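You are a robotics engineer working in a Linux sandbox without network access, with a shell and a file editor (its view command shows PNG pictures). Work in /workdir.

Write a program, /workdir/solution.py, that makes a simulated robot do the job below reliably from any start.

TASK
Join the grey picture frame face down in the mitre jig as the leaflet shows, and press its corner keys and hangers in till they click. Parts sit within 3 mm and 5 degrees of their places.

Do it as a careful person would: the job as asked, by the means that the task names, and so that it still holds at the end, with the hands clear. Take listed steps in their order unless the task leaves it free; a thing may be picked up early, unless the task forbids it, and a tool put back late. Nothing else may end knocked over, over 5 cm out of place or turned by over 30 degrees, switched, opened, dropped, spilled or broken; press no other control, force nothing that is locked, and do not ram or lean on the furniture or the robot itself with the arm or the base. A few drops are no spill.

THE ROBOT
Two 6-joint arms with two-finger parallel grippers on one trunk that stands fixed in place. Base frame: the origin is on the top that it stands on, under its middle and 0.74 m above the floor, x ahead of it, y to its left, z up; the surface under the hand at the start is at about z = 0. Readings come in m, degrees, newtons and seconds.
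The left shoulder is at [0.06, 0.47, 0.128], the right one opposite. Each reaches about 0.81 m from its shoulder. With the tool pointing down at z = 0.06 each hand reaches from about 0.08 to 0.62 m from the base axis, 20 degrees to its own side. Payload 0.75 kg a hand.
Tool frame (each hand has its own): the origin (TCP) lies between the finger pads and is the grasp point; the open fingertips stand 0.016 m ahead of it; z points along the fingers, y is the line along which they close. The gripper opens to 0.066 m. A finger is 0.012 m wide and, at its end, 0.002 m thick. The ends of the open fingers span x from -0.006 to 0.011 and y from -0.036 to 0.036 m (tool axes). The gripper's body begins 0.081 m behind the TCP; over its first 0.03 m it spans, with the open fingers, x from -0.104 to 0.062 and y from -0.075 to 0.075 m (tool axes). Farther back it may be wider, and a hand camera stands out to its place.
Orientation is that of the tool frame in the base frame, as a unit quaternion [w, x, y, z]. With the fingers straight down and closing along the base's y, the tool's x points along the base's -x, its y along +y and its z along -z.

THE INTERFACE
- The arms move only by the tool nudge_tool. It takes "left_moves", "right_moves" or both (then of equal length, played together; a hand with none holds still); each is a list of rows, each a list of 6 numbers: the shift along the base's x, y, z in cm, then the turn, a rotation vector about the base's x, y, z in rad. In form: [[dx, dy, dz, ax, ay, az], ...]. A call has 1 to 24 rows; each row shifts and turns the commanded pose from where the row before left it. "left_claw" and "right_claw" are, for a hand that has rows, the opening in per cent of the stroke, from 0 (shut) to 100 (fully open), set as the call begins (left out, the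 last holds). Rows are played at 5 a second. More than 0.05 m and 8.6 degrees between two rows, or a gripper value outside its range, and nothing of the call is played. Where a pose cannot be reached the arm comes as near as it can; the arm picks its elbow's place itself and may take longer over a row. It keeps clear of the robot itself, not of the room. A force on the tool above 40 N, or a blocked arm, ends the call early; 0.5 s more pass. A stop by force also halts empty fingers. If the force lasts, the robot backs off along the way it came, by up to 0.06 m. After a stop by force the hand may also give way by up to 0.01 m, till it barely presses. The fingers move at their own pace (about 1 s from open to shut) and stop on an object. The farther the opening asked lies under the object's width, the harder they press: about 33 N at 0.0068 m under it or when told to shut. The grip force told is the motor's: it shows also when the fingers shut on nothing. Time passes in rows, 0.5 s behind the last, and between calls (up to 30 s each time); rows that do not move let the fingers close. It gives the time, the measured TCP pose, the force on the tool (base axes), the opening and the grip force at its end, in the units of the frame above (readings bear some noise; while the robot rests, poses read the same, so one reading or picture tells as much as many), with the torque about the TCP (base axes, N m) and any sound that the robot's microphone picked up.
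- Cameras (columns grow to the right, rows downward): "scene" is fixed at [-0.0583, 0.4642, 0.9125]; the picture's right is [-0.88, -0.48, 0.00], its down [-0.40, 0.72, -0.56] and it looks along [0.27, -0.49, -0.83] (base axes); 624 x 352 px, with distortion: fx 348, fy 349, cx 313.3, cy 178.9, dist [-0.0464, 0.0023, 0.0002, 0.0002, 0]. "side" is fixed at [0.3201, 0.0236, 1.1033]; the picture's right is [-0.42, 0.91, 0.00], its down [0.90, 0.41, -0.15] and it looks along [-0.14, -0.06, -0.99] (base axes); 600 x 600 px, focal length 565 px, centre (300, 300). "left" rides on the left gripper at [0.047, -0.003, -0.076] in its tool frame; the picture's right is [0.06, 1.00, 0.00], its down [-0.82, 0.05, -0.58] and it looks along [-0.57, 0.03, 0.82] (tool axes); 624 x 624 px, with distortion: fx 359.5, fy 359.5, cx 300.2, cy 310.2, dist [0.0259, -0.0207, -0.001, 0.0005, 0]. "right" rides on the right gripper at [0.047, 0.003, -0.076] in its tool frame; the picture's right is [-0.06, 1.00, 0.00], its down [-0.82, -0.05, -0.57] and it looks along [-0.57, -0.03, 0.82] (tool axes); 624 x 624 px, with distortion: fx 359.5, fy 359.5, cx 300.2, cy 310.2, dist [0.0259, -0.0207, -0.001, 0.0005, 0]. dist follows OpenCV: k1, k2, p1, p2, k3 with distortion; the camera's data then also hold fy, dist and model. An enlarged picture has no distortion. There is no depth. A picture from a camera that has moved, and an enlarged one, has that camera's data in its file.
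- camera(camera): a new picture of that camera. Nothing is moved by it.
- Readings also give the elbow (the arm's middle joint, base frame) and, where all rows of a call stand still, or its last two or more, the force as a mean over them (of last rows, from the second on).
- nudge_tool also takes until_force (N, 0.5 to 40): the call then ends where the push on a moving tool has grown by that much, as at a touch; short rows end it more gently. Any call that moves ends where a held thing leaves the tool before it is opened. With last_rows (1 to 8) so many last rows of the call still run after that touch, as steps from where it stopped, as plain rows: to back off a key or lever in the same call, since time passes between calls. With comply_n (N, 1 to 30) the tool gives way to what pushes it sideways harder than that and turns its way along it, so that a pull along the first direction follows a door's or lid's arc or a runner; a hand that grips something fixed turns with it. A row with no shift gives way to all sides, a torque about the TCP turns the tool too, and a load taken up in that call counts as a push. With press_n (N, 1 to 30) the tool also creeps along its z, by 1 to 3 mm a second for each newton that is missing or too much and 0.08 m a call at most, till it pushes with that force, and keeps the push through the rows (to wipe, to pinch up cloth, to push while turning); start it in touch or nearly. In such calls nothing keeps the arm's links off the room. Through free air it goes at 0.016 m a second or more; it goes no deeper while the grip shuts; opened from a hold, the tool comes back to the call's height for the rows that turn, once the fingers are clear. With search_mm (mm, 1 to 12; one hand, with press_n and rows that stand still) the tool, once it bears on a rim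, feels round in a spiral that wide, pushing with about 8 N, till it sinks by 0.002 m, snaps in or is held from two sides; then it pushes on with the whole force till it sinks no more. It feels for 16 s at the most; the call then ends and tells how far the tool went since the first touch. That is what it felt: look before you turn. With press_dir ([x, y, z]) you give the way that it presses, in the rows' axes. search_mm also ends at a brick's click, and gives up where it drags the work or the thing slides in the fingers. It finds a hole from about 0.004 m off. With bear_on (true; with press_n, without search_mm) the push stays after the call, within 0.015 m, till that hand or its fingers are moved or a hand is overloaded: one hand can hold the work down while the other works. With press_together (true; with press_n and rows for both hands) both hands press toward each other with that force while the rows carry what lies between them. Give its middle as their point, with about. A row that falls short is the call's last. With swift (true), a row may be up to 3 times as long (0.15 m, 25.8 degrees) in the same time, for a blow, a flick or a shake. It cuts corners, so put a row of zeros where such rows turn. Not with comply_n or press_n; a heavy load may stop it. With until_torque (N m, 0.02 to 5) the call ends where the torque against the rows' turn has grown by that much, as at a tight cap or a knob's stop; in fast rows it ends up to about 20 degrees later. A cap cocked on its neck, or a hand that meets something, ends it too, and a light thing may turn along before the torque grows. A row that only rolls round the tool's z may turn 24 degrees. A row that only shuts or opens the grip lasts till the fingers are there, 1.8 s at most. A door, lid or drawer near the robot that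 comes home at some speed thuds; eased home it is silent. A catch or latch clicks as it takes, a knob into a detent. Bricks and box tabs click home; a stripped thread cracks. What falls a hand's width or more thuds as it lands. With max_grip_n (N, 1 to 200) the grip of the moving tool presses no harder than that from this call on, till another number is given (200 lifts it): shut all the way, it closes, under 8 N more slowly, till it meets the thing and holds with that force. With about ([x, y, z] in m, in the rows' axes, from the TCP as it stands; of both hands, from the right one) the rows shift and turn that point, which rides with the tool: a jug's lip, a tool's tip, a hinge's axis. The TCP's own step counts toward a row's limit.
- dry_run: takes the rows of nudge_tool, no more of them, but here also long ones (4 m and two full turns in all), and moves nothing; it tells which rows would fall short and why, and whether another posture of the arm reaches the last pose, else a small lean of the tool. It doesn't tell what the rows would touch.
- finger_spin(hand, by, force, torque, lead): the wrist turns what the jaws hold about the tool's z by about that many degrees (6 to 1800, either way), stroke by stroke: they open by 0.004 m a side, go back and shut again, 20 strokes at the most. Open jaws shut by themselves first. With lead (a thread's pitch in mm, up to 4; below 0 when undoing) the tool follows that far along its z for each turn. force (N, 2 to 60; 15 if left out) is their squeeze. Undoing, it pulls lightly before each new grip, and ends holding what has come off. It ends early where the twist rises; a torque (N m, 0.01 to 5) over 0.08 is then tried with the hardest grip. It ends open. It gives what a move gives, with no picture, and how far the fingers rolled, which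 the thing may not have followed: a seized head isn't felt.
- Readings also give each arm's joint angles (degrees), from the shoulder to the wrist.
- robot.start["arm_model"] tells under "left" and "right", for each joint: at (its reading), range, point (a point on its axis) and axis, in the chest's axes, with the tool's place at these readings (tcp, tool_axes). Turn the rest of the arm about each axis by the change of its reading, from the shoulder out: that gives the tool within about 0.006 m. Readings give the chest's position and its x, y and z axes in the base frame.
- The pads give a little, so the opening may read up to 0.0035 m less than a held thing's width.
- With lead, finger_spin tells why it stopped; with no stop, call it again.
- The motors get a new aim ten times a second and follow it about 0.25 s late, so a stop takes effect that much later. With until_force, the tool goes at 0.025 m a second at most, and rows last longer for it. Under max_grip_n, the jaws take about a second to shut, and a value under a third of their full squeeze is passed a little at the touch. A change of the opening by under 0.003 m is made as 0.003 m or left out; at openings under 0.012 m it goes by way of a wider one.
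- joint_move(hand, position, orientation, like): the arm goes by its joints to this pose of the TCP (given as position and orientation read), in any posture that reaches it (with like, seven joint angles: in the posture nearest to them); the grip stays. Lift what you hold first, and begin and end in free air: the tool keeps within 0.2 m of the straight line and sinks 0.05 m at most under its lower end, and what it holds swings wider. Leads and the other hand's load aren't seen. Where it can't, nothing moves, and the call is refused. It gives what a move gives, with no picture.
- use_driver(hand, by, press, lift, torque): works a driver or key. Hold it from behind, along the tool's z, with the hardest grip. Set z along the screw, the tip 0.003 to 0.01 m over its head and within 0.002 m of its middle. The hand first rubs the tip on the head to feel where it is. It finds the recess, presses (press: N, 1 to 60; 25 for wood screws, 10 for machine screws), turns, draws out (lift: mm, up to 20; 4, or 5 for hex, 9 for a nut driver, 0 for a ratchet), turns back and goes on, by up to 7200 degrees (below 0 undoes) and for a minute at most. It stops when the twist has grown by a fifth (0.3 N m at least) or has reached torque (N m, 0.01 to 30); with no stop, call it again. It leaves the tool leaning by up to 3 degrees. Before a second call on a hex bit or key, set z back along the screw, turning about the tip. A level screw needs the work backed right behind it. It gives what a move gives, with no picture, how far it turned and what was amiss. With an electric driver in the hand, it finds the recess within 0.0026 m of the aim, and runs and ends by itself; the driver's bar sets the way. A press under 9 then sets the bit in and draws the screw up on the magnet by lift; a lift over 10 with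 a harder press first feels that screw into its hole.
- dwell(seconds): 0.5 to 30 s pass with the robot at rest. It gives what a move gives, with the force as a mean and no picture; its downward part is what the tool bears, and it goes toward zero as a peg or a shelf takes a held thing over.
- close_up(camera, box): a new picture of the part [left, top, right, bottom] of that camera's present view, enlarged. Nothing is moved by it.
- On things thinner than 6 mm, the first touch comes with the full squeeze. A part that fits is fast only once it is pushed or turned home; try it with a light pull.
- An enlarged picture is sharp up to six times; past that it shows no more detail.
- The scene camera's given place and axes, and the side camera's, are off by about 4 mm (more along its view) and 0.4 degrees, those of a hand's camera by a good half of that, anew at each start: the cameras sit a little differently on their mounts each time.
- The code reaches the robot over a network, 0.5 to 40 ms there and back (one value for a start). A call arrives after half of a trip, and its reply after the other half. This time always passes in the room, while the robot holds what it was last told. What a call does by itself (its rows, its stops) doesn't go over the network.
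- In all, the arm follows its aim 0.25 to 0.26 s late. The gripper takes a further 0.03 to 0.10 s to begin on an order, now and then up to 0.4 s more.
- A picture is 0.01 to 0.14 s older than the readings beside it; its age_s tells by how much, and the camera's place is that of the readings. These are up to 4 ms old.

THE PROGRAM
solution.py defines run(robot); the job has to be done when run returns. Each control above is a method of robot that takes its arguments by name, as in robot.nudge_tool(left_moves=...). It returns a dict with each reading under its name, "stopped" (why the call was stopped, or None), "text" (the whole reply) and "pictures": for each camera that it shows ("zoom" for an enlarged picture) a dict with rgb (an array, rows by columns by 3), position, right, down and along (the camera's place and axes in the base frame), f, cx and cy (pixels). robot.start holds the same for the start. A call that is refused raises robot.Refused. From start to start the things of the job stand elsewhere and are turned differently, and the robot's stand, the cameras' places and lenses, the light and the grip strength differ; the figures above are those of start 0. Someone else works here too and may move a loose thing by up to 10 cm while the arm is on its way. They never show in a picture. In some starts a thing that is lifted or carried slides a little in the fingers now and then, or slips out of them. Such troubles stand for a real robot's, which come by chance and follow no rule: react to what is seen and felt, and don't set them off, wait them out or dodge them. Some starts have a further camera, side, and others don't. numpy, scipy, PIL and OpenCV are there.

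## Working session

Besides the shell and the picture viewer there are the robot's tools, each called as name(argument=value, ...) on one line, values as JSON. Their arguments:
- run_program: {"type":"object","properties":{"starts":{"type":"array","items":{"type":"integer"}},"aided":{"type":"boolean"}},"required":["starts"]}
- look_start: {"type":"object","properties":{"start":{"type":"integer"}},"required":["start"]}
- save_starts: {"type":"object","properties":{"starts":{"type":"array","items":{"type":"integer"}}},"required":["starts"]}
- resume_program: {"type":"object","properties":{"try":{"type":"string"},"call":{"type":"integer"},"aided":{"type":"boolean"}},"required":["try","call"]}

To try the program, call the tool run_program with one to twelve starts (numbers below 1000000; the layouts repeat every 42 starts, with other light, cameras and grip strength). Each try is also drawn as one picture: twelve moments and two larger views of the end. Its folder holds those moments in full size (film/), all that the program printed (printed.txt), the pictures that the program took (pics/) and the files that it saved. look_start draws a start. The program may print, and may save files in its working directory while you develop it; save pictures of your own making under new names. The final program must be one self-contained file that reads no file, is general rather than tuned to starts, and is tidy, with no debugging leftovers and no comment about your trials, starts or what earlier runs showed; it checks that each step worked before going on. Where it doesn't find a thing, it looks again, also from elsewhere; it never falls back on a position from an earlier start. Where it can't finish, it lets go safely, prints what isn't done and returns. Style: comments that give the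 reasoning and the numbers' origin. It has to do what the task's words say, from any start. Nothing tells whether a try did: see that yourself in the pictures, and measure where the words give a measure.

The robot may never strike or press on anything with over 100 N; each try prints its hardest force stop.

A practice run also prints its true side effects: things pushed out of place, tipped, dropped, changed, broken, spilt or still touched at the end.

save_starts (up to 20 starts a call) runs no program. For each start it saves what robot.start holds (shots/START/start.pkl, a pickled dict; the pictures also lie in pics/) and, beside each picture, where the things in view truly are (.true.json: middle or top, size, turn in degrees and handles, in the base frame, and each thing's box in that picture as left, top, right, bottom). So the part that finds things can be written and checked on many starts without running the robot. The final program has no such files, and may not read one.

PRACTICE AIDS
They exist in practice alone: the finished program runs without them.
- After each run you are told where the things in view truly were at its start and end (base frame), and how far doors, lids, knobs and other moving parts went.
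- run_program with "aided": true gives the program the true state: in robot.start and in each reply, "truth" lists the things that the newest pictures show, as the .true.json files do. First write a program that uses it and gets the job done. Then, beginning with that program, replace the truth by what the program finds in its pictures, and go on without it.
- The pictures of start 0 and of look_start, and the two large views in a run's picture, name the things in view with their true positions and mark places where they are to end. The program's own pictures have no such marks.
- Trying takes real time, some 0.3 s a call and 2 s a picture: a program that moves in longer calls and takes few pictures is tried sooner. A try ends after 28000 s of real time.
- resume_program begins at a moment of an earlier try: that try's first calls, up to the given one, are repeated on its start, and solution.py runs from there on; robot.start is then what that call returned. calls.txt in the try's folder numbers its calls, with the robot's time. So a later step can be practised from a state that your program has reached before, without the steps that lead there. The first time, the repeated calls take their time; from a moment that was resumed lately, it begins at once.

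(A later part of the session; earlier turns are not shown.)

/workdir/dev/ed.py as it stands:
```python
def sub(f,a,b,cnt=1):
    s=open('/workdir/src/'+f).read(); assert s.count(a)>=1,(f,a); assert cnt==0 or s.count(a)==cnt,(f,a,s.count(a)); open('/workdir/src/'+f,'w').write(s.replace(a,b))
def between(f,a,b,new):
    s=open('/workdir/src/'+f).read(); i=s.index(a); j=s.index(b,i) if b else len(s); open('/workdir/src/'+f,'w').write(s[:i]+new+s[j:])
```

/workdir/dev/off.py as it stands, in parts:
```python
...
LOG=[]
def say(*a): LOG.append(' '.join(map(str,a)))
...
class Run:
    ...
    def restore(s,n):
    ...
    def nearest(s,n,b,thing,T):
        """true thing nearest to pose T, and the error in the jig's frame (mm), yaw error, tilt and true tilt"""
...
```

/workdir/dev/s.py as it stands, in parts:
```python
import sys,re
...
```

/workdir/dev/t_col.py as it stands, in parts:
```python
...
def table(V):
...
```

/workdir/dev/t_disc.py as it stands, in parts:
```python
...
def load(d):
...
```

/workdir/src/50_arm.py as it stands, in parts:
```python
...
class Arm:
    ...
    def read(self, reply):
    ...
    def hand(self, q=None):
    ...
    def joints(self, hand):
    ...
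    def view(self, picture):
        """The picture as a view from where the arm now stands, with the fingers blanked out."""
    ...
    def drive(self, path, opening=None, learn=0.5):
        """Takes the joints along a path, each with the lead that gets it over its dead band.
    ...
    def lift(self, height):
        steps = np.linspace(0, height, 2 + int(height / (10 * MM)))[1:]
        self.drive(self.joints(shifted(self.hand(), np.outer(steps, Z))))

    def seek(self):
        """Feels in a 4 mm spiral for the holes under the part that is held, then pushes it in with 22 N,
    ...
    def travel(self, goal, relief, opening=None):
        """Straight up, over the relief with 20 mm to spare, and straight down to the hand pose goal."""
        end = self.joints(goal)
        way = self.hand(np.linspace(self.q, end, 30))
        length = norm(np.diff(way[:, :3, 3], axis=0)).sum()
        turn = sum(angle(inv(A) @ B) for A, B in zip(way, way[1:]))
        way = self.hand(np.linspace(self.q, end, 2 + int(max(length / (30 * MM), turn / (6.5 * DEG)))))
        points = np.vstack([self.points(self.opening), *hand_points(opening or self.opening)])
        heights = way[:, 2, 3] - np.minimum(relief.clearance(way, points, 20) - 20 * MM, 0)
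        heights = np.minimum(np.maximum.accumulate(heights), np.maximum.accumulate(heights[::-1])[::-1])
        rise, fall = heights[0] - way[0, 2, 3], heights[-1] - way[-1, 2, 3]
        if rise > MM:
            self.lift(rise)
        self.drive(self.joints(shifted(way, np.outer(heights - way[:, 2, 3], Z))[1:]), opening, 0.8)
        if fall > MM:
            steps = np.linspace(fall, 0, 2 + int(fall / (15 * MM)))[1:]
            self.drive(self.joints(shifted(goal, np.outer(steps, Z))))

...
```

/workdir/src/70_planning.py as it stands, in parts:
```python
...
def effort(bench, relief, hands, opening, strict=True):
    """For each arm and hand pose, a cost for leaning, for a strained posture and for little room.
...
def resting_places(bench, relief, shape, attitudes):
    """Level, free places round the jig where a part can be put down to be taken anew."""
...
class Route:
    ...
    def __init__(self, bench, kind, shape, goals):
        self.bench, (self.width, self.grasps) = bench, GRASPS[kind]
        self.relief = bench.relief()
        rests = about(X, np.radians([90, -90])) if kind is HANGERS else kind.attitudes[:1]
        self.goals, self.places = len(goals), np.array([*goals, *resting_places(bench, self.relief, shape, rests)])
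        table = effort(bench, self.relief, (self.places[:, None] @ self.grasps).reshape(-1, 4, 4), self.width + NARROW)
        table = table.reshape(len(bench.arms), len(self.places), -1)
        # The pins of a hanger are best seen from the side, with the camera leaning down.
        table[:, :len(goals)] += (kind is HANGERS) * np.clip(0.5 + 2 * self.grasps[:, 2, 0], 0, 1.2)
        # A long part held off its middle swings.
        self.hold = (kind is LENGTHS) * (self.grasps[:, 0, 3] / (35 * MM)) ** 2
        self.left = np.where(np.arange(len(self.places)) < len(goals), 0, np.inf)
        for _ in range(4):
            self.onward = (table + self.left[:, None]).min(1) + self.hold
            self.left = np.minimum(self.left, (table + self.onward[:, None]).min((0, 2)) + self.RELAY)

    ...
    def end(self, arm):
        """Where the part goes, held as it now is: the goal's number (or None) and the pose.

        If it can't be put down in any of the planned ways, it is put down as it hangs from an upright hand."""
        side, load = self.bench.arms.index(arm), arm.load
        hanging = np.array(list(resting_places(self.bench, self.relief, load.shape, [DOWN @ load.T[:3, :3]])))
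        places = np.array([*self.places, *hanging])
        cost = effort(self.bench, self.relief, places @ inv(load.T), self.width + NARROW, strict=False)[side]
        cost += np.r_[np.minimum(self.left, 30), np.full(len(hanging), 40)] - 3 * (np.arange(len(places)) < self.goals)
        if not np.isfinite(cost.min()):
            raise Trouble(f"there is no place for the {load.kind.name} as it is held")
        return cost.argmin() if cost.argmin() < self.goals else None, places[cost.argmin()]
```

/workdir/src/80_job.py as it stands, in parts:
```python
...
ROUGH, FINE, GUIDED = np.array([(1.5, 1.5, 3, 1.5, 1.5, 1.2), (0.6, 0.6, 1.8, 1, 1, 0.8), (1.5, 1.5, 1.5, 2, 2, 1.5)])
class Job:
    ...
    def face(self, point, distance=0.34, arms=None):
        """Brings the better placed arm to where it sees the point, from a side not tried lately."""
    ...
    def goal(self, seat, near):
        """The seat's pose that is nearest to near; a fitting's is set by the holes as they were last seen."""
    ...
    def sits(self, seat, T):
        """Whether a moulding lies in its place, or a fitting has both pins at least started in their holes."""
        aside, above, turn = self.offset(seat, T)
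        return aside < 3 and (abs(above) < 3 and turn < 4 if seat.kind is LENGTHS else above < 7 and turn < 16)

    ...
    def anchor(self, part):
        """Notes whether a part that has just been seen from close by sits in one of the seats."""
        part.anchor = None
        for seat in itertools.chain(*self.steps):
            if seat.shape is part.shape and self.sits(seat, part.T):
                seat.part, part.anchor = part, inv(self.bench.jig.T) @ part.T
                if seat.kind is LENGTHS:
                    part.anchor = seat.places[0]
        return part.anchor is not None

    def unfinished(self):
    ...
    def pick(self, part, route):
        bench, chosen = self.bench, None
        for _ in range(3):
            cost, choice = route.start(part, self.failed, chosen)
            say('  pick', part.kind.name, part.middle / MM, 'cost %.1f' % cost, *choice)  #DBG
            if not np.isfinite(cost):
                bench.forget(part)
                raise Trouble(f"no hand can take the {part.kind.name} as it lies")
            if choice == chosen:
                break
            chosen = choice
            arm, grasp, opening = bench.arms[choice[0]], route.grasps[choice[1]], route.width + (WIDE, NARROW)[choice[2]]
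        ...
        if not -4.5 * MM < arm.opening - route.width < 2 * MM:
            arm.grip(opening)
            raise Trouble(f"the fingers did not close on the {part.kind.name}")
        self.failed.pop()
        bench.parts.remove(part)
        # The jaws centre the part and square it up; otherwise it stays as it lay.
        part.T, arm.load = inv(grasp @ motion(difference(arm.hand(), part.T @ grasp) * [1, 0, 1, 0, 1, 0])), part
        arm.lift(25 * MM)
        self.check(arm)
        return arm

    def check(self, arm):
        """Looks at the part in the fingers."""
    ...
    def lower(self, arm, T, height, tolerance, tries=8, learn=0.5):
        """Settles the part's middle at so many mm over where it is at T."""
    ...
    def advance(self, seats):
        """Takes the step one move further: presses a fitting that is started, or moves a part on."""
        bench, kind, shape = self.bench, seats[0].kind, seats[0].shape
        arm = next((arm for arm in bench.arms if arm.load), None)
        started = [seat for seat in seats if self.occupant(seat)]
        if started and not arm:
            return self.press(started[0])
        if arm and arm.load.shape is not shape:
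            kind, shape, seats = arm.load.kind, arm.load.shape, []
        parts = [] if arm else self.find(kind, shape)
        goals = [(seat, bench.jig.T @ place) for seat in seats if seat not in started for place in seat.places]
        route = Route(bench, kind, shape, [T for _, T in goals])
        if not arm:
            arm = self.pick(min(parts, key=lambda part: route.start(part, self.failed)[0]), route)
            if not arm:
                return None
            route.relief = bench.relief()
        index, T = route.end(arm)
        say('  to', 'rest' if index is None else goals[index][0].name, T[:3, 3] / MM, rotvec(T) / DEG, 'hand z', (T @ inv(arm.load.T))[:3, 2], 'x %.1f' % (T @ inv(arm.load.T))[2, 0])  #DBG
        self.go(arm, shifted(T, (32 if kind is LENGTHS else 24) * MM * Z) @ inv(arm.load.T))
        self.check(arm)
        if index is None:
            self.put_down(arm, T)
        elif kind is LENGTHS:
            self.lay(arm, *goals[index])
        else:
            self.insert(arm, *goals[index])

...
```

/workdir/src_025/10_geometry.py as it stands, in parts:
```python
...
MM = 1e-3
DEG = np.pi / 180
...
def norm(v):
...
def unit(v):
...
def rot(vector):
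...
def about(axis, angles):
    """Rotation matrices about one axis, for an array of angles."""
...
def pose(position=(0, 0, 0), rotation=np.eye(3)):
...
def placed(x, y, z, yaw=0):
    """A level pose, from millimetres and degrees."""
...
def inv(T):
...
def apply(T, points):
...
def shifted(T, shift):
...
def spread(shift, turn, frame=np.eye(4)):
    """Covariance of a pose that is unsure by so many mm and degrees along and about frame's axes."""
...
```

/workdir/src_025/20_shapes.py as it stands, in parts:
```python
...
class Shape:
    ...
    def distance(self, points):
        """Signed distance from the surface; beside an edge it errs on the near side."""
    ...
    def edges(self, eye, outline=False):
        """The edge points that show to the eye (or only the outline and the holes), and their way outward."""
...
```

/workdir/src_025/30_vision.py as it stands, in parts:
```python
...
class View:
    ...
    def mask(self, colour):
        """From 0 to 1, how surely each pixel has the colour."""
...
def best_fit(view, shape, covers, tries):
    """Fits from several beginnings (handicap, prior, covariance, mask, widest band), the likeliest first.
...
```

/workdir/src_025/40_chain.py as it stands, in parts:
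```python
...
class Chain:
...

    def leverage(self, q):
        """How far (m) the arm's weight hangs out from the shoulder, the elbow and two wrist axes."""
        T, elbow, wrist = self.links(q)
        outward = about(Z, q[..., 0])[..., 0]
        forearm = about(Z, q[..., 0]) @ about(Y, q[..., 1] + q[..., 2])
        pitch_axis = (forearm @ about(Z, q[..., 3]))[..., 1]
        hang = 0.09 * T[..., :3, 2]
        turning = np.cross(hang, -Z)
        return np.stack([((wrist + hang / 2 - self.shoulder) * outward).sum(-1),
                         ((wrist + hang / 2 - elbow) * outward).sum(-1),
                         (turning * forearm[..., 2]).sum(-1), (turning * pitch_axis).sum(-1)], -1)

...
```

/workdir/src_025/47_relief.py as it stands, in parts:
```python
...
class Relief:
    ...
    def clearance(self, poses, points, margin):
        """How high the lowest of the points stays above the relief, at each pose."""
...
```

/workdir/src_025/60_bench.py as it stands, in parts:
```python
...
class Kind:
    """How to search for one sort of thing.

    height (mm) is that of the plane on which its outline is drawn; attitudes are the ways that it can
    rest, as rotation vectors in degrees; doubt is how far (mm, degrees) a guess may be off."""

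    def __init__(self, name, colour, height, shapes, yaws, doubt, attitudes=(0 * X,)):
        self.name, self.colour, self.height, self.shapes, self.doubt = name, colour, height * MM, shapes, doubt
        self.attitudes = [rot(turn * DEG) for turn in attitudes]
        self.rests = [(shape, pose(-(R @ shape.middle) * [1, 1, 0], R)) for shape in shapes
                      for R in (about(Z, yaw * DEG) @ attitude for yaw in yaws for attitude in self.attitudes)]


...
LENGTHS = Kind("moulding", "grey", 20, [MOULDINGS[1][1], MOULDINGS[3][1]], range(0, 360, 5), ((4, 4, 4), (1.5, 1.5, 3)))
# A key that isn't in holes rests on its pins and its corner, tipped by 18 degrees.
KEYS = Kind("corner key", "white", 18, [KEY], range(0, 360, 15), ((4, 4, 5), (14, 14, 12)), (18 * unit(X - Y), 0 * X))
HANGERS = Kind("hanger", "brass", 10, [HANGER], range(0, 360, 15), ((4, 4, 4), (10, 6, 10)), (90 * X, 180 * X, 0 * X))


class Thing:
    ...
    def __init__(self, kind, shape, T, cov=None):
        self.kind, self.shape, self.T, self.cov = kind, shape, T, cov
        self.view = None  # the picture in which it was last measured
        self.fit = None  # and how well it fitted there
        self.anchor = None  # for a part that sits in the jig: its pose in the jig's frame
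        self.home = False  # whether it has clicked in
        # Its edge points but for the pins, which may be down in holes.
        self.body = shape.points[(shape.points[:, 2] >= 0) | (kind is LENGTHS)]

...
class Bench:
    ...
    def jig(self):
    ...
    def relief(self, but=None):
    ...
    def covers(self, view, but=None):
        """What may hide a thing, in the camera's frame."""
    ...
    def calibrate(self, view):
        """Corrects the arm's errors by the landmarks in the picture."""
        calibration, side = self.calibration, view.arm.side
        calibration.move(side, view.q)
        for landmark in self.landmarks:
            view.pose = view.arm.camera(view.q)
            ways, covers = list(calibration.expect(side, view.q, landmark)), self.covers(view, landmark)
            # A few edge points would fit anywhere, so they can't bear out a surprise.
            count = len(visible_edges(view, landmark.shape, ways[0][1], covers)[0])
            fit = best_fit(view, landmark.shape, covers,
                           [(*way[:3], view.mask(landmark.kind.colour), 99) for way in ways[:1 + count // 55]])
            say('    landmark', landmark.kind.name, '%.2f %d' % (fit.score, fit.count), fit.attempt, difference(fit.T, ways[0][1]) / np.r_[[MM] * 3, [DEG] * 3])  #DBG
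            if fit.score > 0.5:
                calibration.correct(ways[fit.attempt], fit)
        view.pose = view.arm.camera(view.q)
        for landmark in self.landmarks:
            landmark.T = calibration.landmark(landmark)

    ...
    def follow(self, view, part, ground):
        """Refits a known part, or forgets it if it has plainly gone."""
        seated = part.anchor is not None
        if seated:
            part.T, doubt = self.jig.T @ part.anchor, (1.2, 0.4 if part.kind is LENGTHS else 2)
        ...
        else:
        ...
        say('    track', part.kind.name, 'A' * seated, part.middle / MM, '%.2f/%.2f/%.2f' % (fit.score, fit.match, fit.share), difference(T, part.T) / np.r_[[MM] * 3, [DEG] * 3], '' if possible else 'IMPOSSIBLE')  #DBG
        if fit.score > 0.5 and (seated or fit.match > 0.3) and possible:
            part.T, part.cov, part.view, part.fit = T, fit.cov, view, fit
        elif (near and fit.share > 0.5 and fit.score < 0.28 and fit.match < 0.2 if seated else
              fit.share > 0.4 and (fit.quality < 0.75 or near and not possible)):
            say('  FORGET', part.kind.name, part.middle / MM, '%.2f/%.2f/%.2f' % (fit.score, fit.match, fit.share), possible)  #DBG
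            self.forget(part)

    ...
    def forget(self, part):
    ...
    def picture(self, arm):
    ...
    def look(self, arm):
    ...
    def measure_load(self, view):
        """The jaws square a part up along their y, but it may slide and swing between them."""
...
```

View /workdir/dev/m.png

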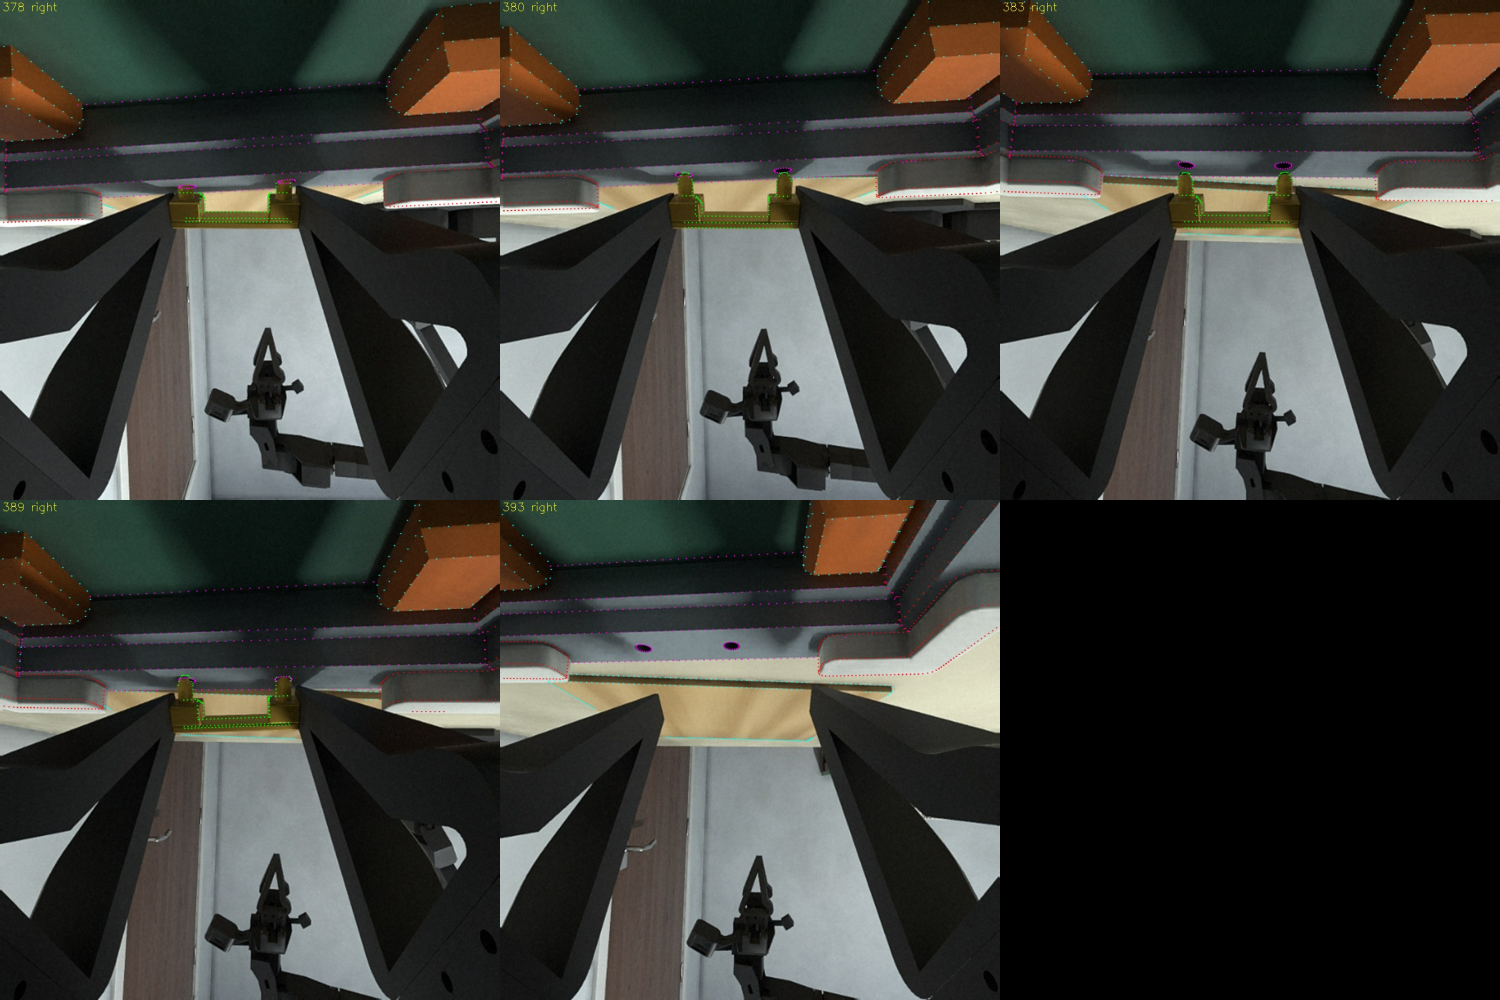

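```bash
cd /workdir/dev; python - <<'E'
from ed import *
between('60_bench.py','        mask = view.mask(load.kind.colour)\n        fit = best_fit(view, load','        say(\'    load','''        mask, T = view.mask(load.kind.colour), arm.tips @ load.T
        # Each try: its handicap, the swing, how far (mm, degrees) it may be off, and how to look for edges.
        tries = [(0, 0, (1, 0.5, 1), (1, 1.5, 1), None, 3), (0.03, 0, (2, 1, 2), (1.5, 1.5, 1.5), None, 7),
                 (0.06, 0, (4, 1, 4), (2, 1, 2), mask, 99), (0.12, 0, (3, 1, 3), (3, 7, 3), mask, 99),
                 (0.2, 0, (10, 1, 8), (5, 18, 5), mask, 99)]
        if load.kind is HANGERS:
            # Seen from right above it is a plain oblong, which a small swing doesn't change.
            above = abs(unit(apply(T, load.shape.middle)) @ T[:3, 2]) > np.cos(30 * DEG)
            tries[3 if above else 5:] = [(0.2, swing, (2, 1, 2), (2, 7, 2), *how)
                                         for swing in (-28, 28) for how in ((mask, 99), (None, 7))]
        fit = best_fit(view, load.shape, self.covers(view, load), [
            (handicap, arm.tips @ pose(rotation=about(Y, swing * DEG)) @ load.T,
             spread(np.array(shift), np.array(turn), inv(load.T)), *how)
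            for handicap, swing, shift, turn, *how in tries])
''')
E
cat > t_load2.py <<'E'
from off import *
import sys
# chained in-hand fits of hangers: true tilt against the fitted one
for name in sys.argv[1:]:
    r=Run(name); prev=None; out=[]
    for n in sorted(r.snaps):
        x=r.snaps[n]
        if not x['load'] or x['load']['shape']!=5: prev=None; continue
        b,arm=r.restore(n)
        if prev is not None: arm.load.T=prev
        v=arm.view(r.picture(n)); LOG.clear(); b.measure_load(v); prev=arm.load.T; b.calibrate(v)
        u=r.nearest(n,b,arm.load,arm.hand()@prev)
        if u:
            out.append(abs(u[3]-u[0]['tilt']))
            if out[-1]>4 or u[0]['tilt'] in range(15,70): print(name[4:],n,LOG[0].strip(),'true %d fit %.0f'%(u[0]['tilt'],u[3]),u[1])
    print(name,len(out),'median %.1f'%np.median(out))
E
timeout 570 python t_load2.py 026_start13 026_start9 025_start4 025_start5 025_start7 026_start8 026_start10 026_start11 026_start12 | cut -c1-140
```

```text
start13 378 tries 0.61 0.59 0.64 0.62 0.58 0.65 0.57 0.83 true 28 fit 27 [ 0.2 -1.2  0.2]
start13 380 tries 0.75 0.75 0.76 true 29 fit 28 [ 0.6 -0.4 -0.1]
start13 383 tries 0.74 0.74 0.73 true 34 fit 34 [ 0.1  0.1 -0.5]
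start13 389 tries 0.69 0.71 0.72 0.72 true 32 fit 33 [ 0.2  0.2 -0.2]
026_start13 21 median 0.7
start9 321 tries 0.92 true 1 fit 9 [ 1.3  2.8 -0.5]
start9 328 tries 0.96 true 8 fit 1 [ 1.9  2.8 -1.5]
start9 335 tries 0.96 true 9 fit 3 [ 2.1  2.5 -2.6]
start9 337 tries 0.96 true 10 fit 3 [ 2.6  2.7 -3.9]
start9 340 tries 0.90 true 12 fit 1 [ 2.2  2.8 -2.8]
start9 345 tries 0.84 true 27 fit 5 [ 4.9  3.6 -1.0]
start9 347 tries 0.84 true 28 fit 4 [ 4.5  3.3 -8.0]
start9 351 tries 0.82 0.85 true 30 fit 1 [  5.0   1.9 -16.5]
start9 356 tries 0.78 0.69 0.00 true 53 fit 3 [  8.3   2.4 -14.9]
start9 358 tries 0.79 0.81 true 53 fit 2 [  8.4   3.0 -14.2]
start9 363 tries 0.77 0.77 0.77 true 55 fit 1 [  9.2   3.2 -14.3]
start9 366 tries 0.44 0.77 0.00 true 56 fit 2 [ 9.8  4.0 11.5]
start9 372 tries 0.32 0.37 0.00 0.09 0.29 0.53 0.67 true 57 fit 1 [ 0.1  5.2 16.2]
start9 374 tries 0.58 0.57 0.00 0.75 true 57 fit 1 [-0.0  3.9 12.6]
start9 379 tries 0.61 0.63 0.74 true 94 fit 35 [ 14.9 -12.4 -36.1]
026_start9 26 median 7.0
start4 294 tries 0.83 true 68 fit 68 [ 0.9 -0.4 -1.0]
start4 336 tries 0.63 0.75 0.80 true 2 fit 13 [ 0.3  0.7 -2.0]
025_start4 8 median 1.4
start5 291 tries 0.93 true 2 fit 11 [ 2.1 -1.8 -1.1]
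start5 293 tries 0.96 true 9 fit 1 [ 1.4 -0.5  0.9]
start5 346 tries 0.68 0.69 0.66 0.69 true 90 fit 94 [ 0.9 -0.9 -1.5]
025_start5 10 median 1.9
025_start7 8 median 0.7
026_start8 10 median 1.2
start10 328 tries 0.68 0.68 0.69 0.66 true 90 fit 96 [ 1.5 -0.3 -0.4]
026_start10 10 median 0.9
start11 320 tries 0.63 0.63 0.60 0.62 0.63 0.62 0.62 0.69 true 90 fit 96 [ 0.5 -1.0 -1.5]
026_start11 10 median 1.2
026_start12 12 median 0.9
```

```bash
cd /workdir; cat runs/02[56]_start*/say.txt | grep -E "^    load" | awk '{printf "%.1f\n",$2}' | sort | uniq -c | tr '\n' ' '; echo; for d in runs/02[56]_start*; do python dev/s.py $(basename $d) 0 9999 load,picture | grep -A1 -E "^    load" | python -c "
import sys,re
L=sys.stdin.read().splitlines()
for i,l in enumerate(L):
    if l.startswith('    load'):
        v=list(map(float,re.findall(r'-?\d+\.?\d*',l)))
        if v[0]<0.55 or max(map(abs,v[2:5]))>2.5 or max(map(abs,v[5:]))>4:
            nx=[x for x in L[i:i+3] if 'picture' in x]; print('$(basename $d)'[4:],l.strip(),nx[0].split()[1] if nx else '')
"; done | grep -v start9 | head -40
```

```text
      1 0.4       2 0.5       4 0.6      22 0.7     207 0.8     222 0.9       7 1.0 
start4 load 0.87 132 [-0.1 -0.8 3.9 -4.9 0.0 -0.3] #173
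start4 load 0.80 123 [-0.0 0.8 -0.0 15.4 -0.8 -0.4] #336
start5 load 0.77 98 [-0.0 -0.4 0.7 -5.2 -0.1 0.2] #201
start5 load 0.89 94 [0.7 0.7 2.8 -1.0 -2.2 0.7] #217
start5 load 0.87 98 [0.1 0.2 -1.5 4.7 -0.7 -0.1] #253
start5 load 0.82 113 [0.2 -0.5 1.8 -5.1 -0.3 0.2] #261
start5 load 0.93 101 [0.0 -0.7 3.0 -10.8 -0.0 -0.1] #291
start5 load 0.68 161 [-0.0 -1.0 -0.6 4.7 -0.2 -0.4] #346
start5 load 0.78 157 [-0.0 -0.5 0.4 -4.3 0.1 0.1] #351
start6 load 0.90 53 [0.8 -0.2 0.1 -0.6 -4.8 0.4] #156
start6 load 0.81 117 [0.5 0.9 -3.2 9.3 -1.5 0.0] #238
start6 load 0.84 138 [0.2 -0.7 4.4 -6.3 -0.8 0.3] #269
start7 load 0.85 57 [0.8 0.2 -2.3 1.3 -5.0 -0.2] #224
start7 load 0.91 112 [-0.1 1.6 2.3 4.5 0.3 0.7] #311
start7 load 0.76 168 [-0.4 -0.8 -1.1 -1.1 0.2 -5.3] #328
start10 load 0.86 130 [-0.2 -1.3 6.8 -8.0 -1.1 -0.5] #163
start10 load 0.68 164 [0.0 -0.6 -0.6 5.2 -0.5 -1.8] #328
start10 load 0.83 165 [-0.0 0.4 1.0 -7.2 0.6 2.0] #332
start11 load 0.63 159 [0.1 -1.2 -0.2 4.8 -0.7 -0.8] #320
start11 load 0.84 157 [0.0 0.8 0.8 -6.7 0.3 1.0] #324
start13 load 0.45 52 [-8.4 -0.2 -6.9 -0.2 7.1 0.8] #217
start13 load 0.39 50 [-0.6 0.0 -1.9 -0.2 -3.5 -1.0] #221
start13 load 0.51 55 [1.0 0.0 -0.4 -0.3 -0.0 -0.4] #224
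start13 load 0.67 53 [-0.7 0.3 2.5 0.2 4.2 0.2] #230
start13 load 0.65 152 [0.3 -5.0 2.5 3.5 0.6 1.5] #380
start13 load 0.61 135 [0.0 1.7 -0.3 -7.9 -2.3 0.6] #389
start13 load 0.78 129 [-0.1 3.0 2.4 -3.2 1.7 -3.1] #443
start8 load 0.88 54 [0.1 1.1 -1.0 4.8 0.4 0.4] #187
start8 load 0.93 54 [-0.0 -0.5 1.4 -12.9 0.5 -0.0] #252
```

```bash
cd /workdir/dev; sed -i "s/x\['load'\]\['shape'\]!=5/x['load']['shape']!=int(sys.argv[1])/; s/for name in sys.argv\[1:\]/for name in sys.argv[2:]/; s/if out\[-1\]>4 or u\[0\]\['tilt'\] in range(15,70)/if out[-1]>4 or norm(u[1])>4/" t_load2.py; timeout 570 python t_load2.py 4 026_start13 026_start9 025_start4 025_start5 025_start6 025_start7 026_start8 026_start10 026_start11 026_start12 | cut -c1-140
```

```text
start13 217 tries 0.38 0.45 0.41 0.49 0.26 true 28 fit 18 [ 0.5 -1.1 -0.6]
start13 221 tries 0.39 0.29 0.32 0.38 0.39 true 12 fit 0 [-0.3 -2.1 -2.0]
start13 224 tries 0.51 0.29 0.51 0.36 0.37 true 12 fit 0 [ 0.0 -2.0 -1.9]
start13 275 tries 0.86 true 1 fit 2 [-0.0 -4.9 -0.7]
026_start13 16 median 0.9
026_start9 16 median 0.6
025_start4 16 median 0.7
start5 201 tries 0.77 0.77 0.74 true 10 fit 14 [-0.1 -1.7 -0.3]
start5 217 tries 0.89 true 8 fit 4 [ 1.1 -0.2 -1.2]
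start5 251 tries 0.82 true 27 fit 22 [-0.4 -0.7 -0.5]
025_start5 16 median 0.8
start6 235 tries 0.75 0.77 0.77 true 28 fit 20 [ 0.1 -0.3 -1.2]
025_start6 18 median 0.6
025_start7 16 median 1.3
026_start8 18 median 1.0
026_start10 16 median 0.7
026_start11 16 median 0.7
start12 255 tries 0.94 true 22 fit 18 [-0.1 -0.4  0.3]
026_start12 16 median 0.7
```

```bash
cd /workdir/dev; python - <<'E'
from ed import *
between('60_bench.py','        if load.kind is HANGERS:\n            # Seen from right above','        fit = best_fit(view, load','''        if load.kind is HANGERS and abs(unit(apply(T, load.shape.middle)) @ T[:3, 2]) > np.cos(30 * DEG):
            # Seen from right above it is a plain oblong, which tells little of its distance or its swing.
            tries = [(0, 0, (1, 0.5, 0.2), (0.3, 0.1, 1), None, 3), (0.06, 0, (4, 1, 0.3), (0.3, 0.1, 2), mask, 99)]
        tries += [(0.2, way * load.kind.swing, (3, 1, 3), (2, 7, 2), *how)
                  for way in (-1, 1) for how in ((mask, 99), (None, 7)) if load.kind.swing]
''')
sub('60_bench.py','''    rest, as rotation vectors in degrees; doubt is how far (mm, degrees) a guess may be off."""

    def __init__(self, name, colour, height, shapes, yaws, doubt, attitudes=(0 * X,)):
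''','''    rest, as rotation vectors in degrees; doubt is how far (mm, degrees) a guess may be off; swing is
    how far (degrees) it may be turned in the fingers all at once."""

    def __init__(self, name, colour, height, shapes, yaws, doubt, attitudes=(0 * X,), swing=0):
''')
sub('60_bench.py','''        self.attitudes = [rot(turn * DEG) for turn in attitudes]
''','''        self.attitudes, self.swing = [rot(turn * DEG) for turn in attitudes], swing
''')
sub('60_bench.py','''((4, 4, 5), (14, 14, 12)), (18 * unit(X - Y), 0 * X))''','''((4, 4, 5), (14, 14, 12)),
            (18 * unit(X - Y), 0 * X), 14)''')
sub('60_bench.py','''((4, 4, 4), (10, 6, 10)), (90 * X, 180 * X, 0 * X))''','''((4, 4, 4), (10, 6, 10)),
               (90 * X, 180 * X, 0 * X), 28)''')
sub('60_bench.py','''        if fit.score > 0.5:
            load.T = inv(arm.tips) @ fit.T
        return fit.score > 0.5
''','''        # A fit that has left the fingertips has run off along the line of sight.
        if fit.score > 0.45 and load.shape.distance(apply(inv(fit.T), arm.tips[:3, 3])) < 6 * MM:
            load.T = inv(arm.tips) @ fit.T
''')
sub('60_bench.py','''        self.home = False  # whether it has clicked in
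''','''        self.home = False  # whether it has clicked in
        self.missed = False  # whether a picture has failed to show it in its seat
''')
between('60_bench.py','        if fit.score > 0.5 and (seated or fit.match > 0.3) and possible:','            say(\'  FORGET','''        if fit.score > 0.5 and (seated or fit.match > 0.3) and possible:
            part.T, part.cov, part.view, part.fit, part.missed = T, fit.cov, view, fit, False
        elif seated:
            part.missed |= near and fit.share > 0.5 and fit.score < 0.3
        elif fit.share > 0.4 and (fit.quality < 0.75 or near and not possible):
''')
sub('60_bench.py','"""Refits a known part, or forgets it if it has plainly gone."""','"""Refits a known part. A loose one that has plainly gone is forgotten, a seated one only noted."""')

sub('50_arm.py','''        heights = way[:, 2, 3] - np.minimum(relief.clearance(way, points, 20) - 20 * MM, 0)
        heights = np.minimum(np.maximum.accumulate(heights), np.maximum.accumulate(heights[::-1])[::-1])
''','''        heights, raised = way[:, 2, 3], way
        for _ in range(3):  # the joints' limits bend a raised path, which may then have to go higher still
            heights = heights - np.minimum(relief.clearance(raised, points, 20) - 20 * MM, 0)
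            heights = np.minimum(np.maximum.accumulate(heights), np.maximum.accumulate(heights[::-1])[::-1])
            path = self.chain.within(self.joints(shifted(way, np.outer(heights - way[:, 2, 3], Z))))
            raised = self.hand(path)
''')
sub('50_arm.py','self.drive(self.joints(shifted(way, np.outer(heights - way[:, 2, 3], Z))[1:]), opening, 0.8)','self.drive(path[1:], opening, 0.8)')
sub('50_arm.py','self.drive(self.joints(shifted(goal, np.outer(steps, Z))))','self.drive(self.chain.within(self.joints(shifted(goal, np.outer(steps, Z)))))')
sub('50_arm.py','self.drive(self.joints(shifted(self.hand(), np.outer(steps, Z))))','self.drive(self.chain.within(self.joints(shifted(self.hand(), np.outer(steps, Z)))))')
sub('40_chain.py','''    def leverage(self, q):''','''    def within(self, q):
        return np.clip(q, self.limits[:, 0] + 3 * DEG, self.limits[:, 1] - 3 * DEG)

    def leverage(self, q):''')

sub('70_planning.py','''        table[:, :len(goals)] += (kind is HANGERS) * np.clip(0.5 + 2 * self.grasps[:, 2, 0], 0, 1.2)
''','''        table[:, :len(goals)] += (kind is HANGERS) * np.interp(self.grasps[:, 2, 0], (-0.3, 0, 0.2), (0, 1, 3.5))
        table[:, len(goals):] += norm(self.places[len(goals):, :2, 3] - bench.jig.T[:2, 3])[:, None] / 0.4
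''')
sub('70_planning.py','''        cost += np.r_[np.minimum(self.left, 30), np.full(len(hanging), 40)] - 3 * (np.arange(len(places)) < self.goals)
''','''        cost += np.r_[np.minimum(self.left, 30), np.full(len(hanging), 40)] + norm(places[:, :2, 3] - bench.jig.T[:2, 3]) / 0.4
        cost[:self.goals] -= 3  # in case of doubt, it gets on with the job
''')
sub('70_planning.py','''        side, load = self.bench.arms.index(arm), arm.load
        hanging = np.array(list(resting_places(self.bench,''','''        bench, side, load = self.bench, self.bench.arms.index(arm), arm.load
        hanging = np.array(list(resting_places(bench,''')
sub('70_planning.py','cost = effort(self.bench, self.relief, places @','cost = effort(bench, self.relief, places @')

sub('80_job.py','''        return aside < 3 and (abs(above) < 3 and turn < 4 if seat.kind is LENGTHS else above < 7 and turn < 16)''',
'''        if seat.kind is LENGTHS:
            return aside < 3 and abs(above) < 3 and turn < 4
        # On top of the moulding it would stand 8.7 mm high; a key that is started may still lean.
        return aside < (5 if above < 3.5 else 3) and above < (7 if seat.kind is KEYS else 5.5) and turn < 16''')
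between('80_job.py','        for _ in range(3):\n            self.lower(arm, self.goal(seat, T), 12','            self.check(arm)\n            say(\'  inserted','''        for across in 0, 1, -1:
            T = self.goal(seat, T)
            self.lower(arm, T, 12, FINE * 1.5)
            self.check(arm)
            T = self.goal(seat, T) @ placed(0, across * (seat.kind is HANGERS), 0)
            self.lower(arm, T, 10.5, FINE, 5)
            arm.clicked = False
            if seat.kind is KEYS:
                self.lower(arm, T, 6, GUIDED, 1, 0)
            # The spiral would only roll a hanger in the fingers, so its pins have to go in by aim.
            if seat.kind is KEYS or self.lower(arm, T, 3, GUIDED * 0.8, 2, 0)[2] > -2 or across < 0:
                arm.seek()
''')
sub('80_job.py','''        arm = next((arm for arm in bench.arms if arm.load), None)
        started =''','''        arm = next((arm for arm in bench.arms if arm.load), None)
        missed = next((part for part in bench.parts if part.missed), None)
        if missed and not arm:
            bench.look(self.face(missed.middle, 0.26))
            say('  recheck', missed.kind.name, missed.missed)  #DBG
            return missed.missed and bench.forget(missed)
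        started =''')
E
cd ..; python build.py e_job; cd dev; timeout 400 python t_load2.py 5 026_start9 025_start5 | cut -c1-140 | head -8;  timeout 100 python t_load2.py 4 026_start13 | cut -c1-140
```

```text
1858 lines
start9 321 tries 0.57 0.62 0.97 true 1 fit 0 [ 1.0  2.2 -4.8]
start9 328 tries 0.55 0.60 0.98 true 8 fit 1 [ 1.9  2.3 -1.6]
start9 335 tries 0.96 true 9 fit 2 [ 2.0  2.2 -2.2]
start9 337 tries 0.95 true 10 fit 2 [ 2.5  2.7 -3.0]
start9 340 tries 0.90 true 12 fit 1 [ 2.0  1.9 -3.1]
start9 345 tries 0.81 true 27 fit 4 [ 3.7  2.7 -4.1]
start9 347 tries 0.65 0.72 true 28 fit 2 [ 4.1  4.4 -5.7]
start9 351 tries 0.55 0.56 0.70 true 30 fit 3 [ 4.0  4.8 -5.9]
start13 275 tries 0.86 true 1 fit 2 [-0.0 -4.9 -0.7]
026_start13 16 median 0.6
```

```bash
cd /workdir; ls; wc -l src/*; cat build.py; ls runs | tail -20
```

```text
build.py
dev
pics
runs
shots
solution.py
src
src_022
src_025
src_old
start0
   94 src/10_geometry.py
  104 src/20_shapes.py
   84 src/25_models.py
  186 src/30_vision.py
   67 src/40_chain.py
   89 src/45_calibration.py
   49 src/47_relief.py
  245 src/50_arm.py
   72 src/55_search.py
  284 src/60_bench.py
  112 src/70_planning.py
  413 src/80_job.py
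 1799 total
import sys,glob,re
src=''.join(open(f).read() for f in sorted(glob.glob('/workdir/src/*.py')))
if len(sys.argv)>1:
    src+='\n\n'+open('/workdir/dev/head.py').read()+open('/workdir/dev/'+sys.argv[1]+'.py').read()
else:
    src=''.join(l for l in src.splitlines(True) if not l.rstrip().endswith('#DBG'))
compile(src,'solution.py','exec'); open('/workdir/solution.py','w').write(src); print(len(src.splitlines()),'lines')
020_start0
020_start1
021_start0
021_start1
022_start0
022_start1
022_start2
022_start3
023_start0
024_start0
025_start4
025_start5
025_start6
025_start7
026_start10
026_start11
026_start12
026_start13
026_start8
026_start9
```

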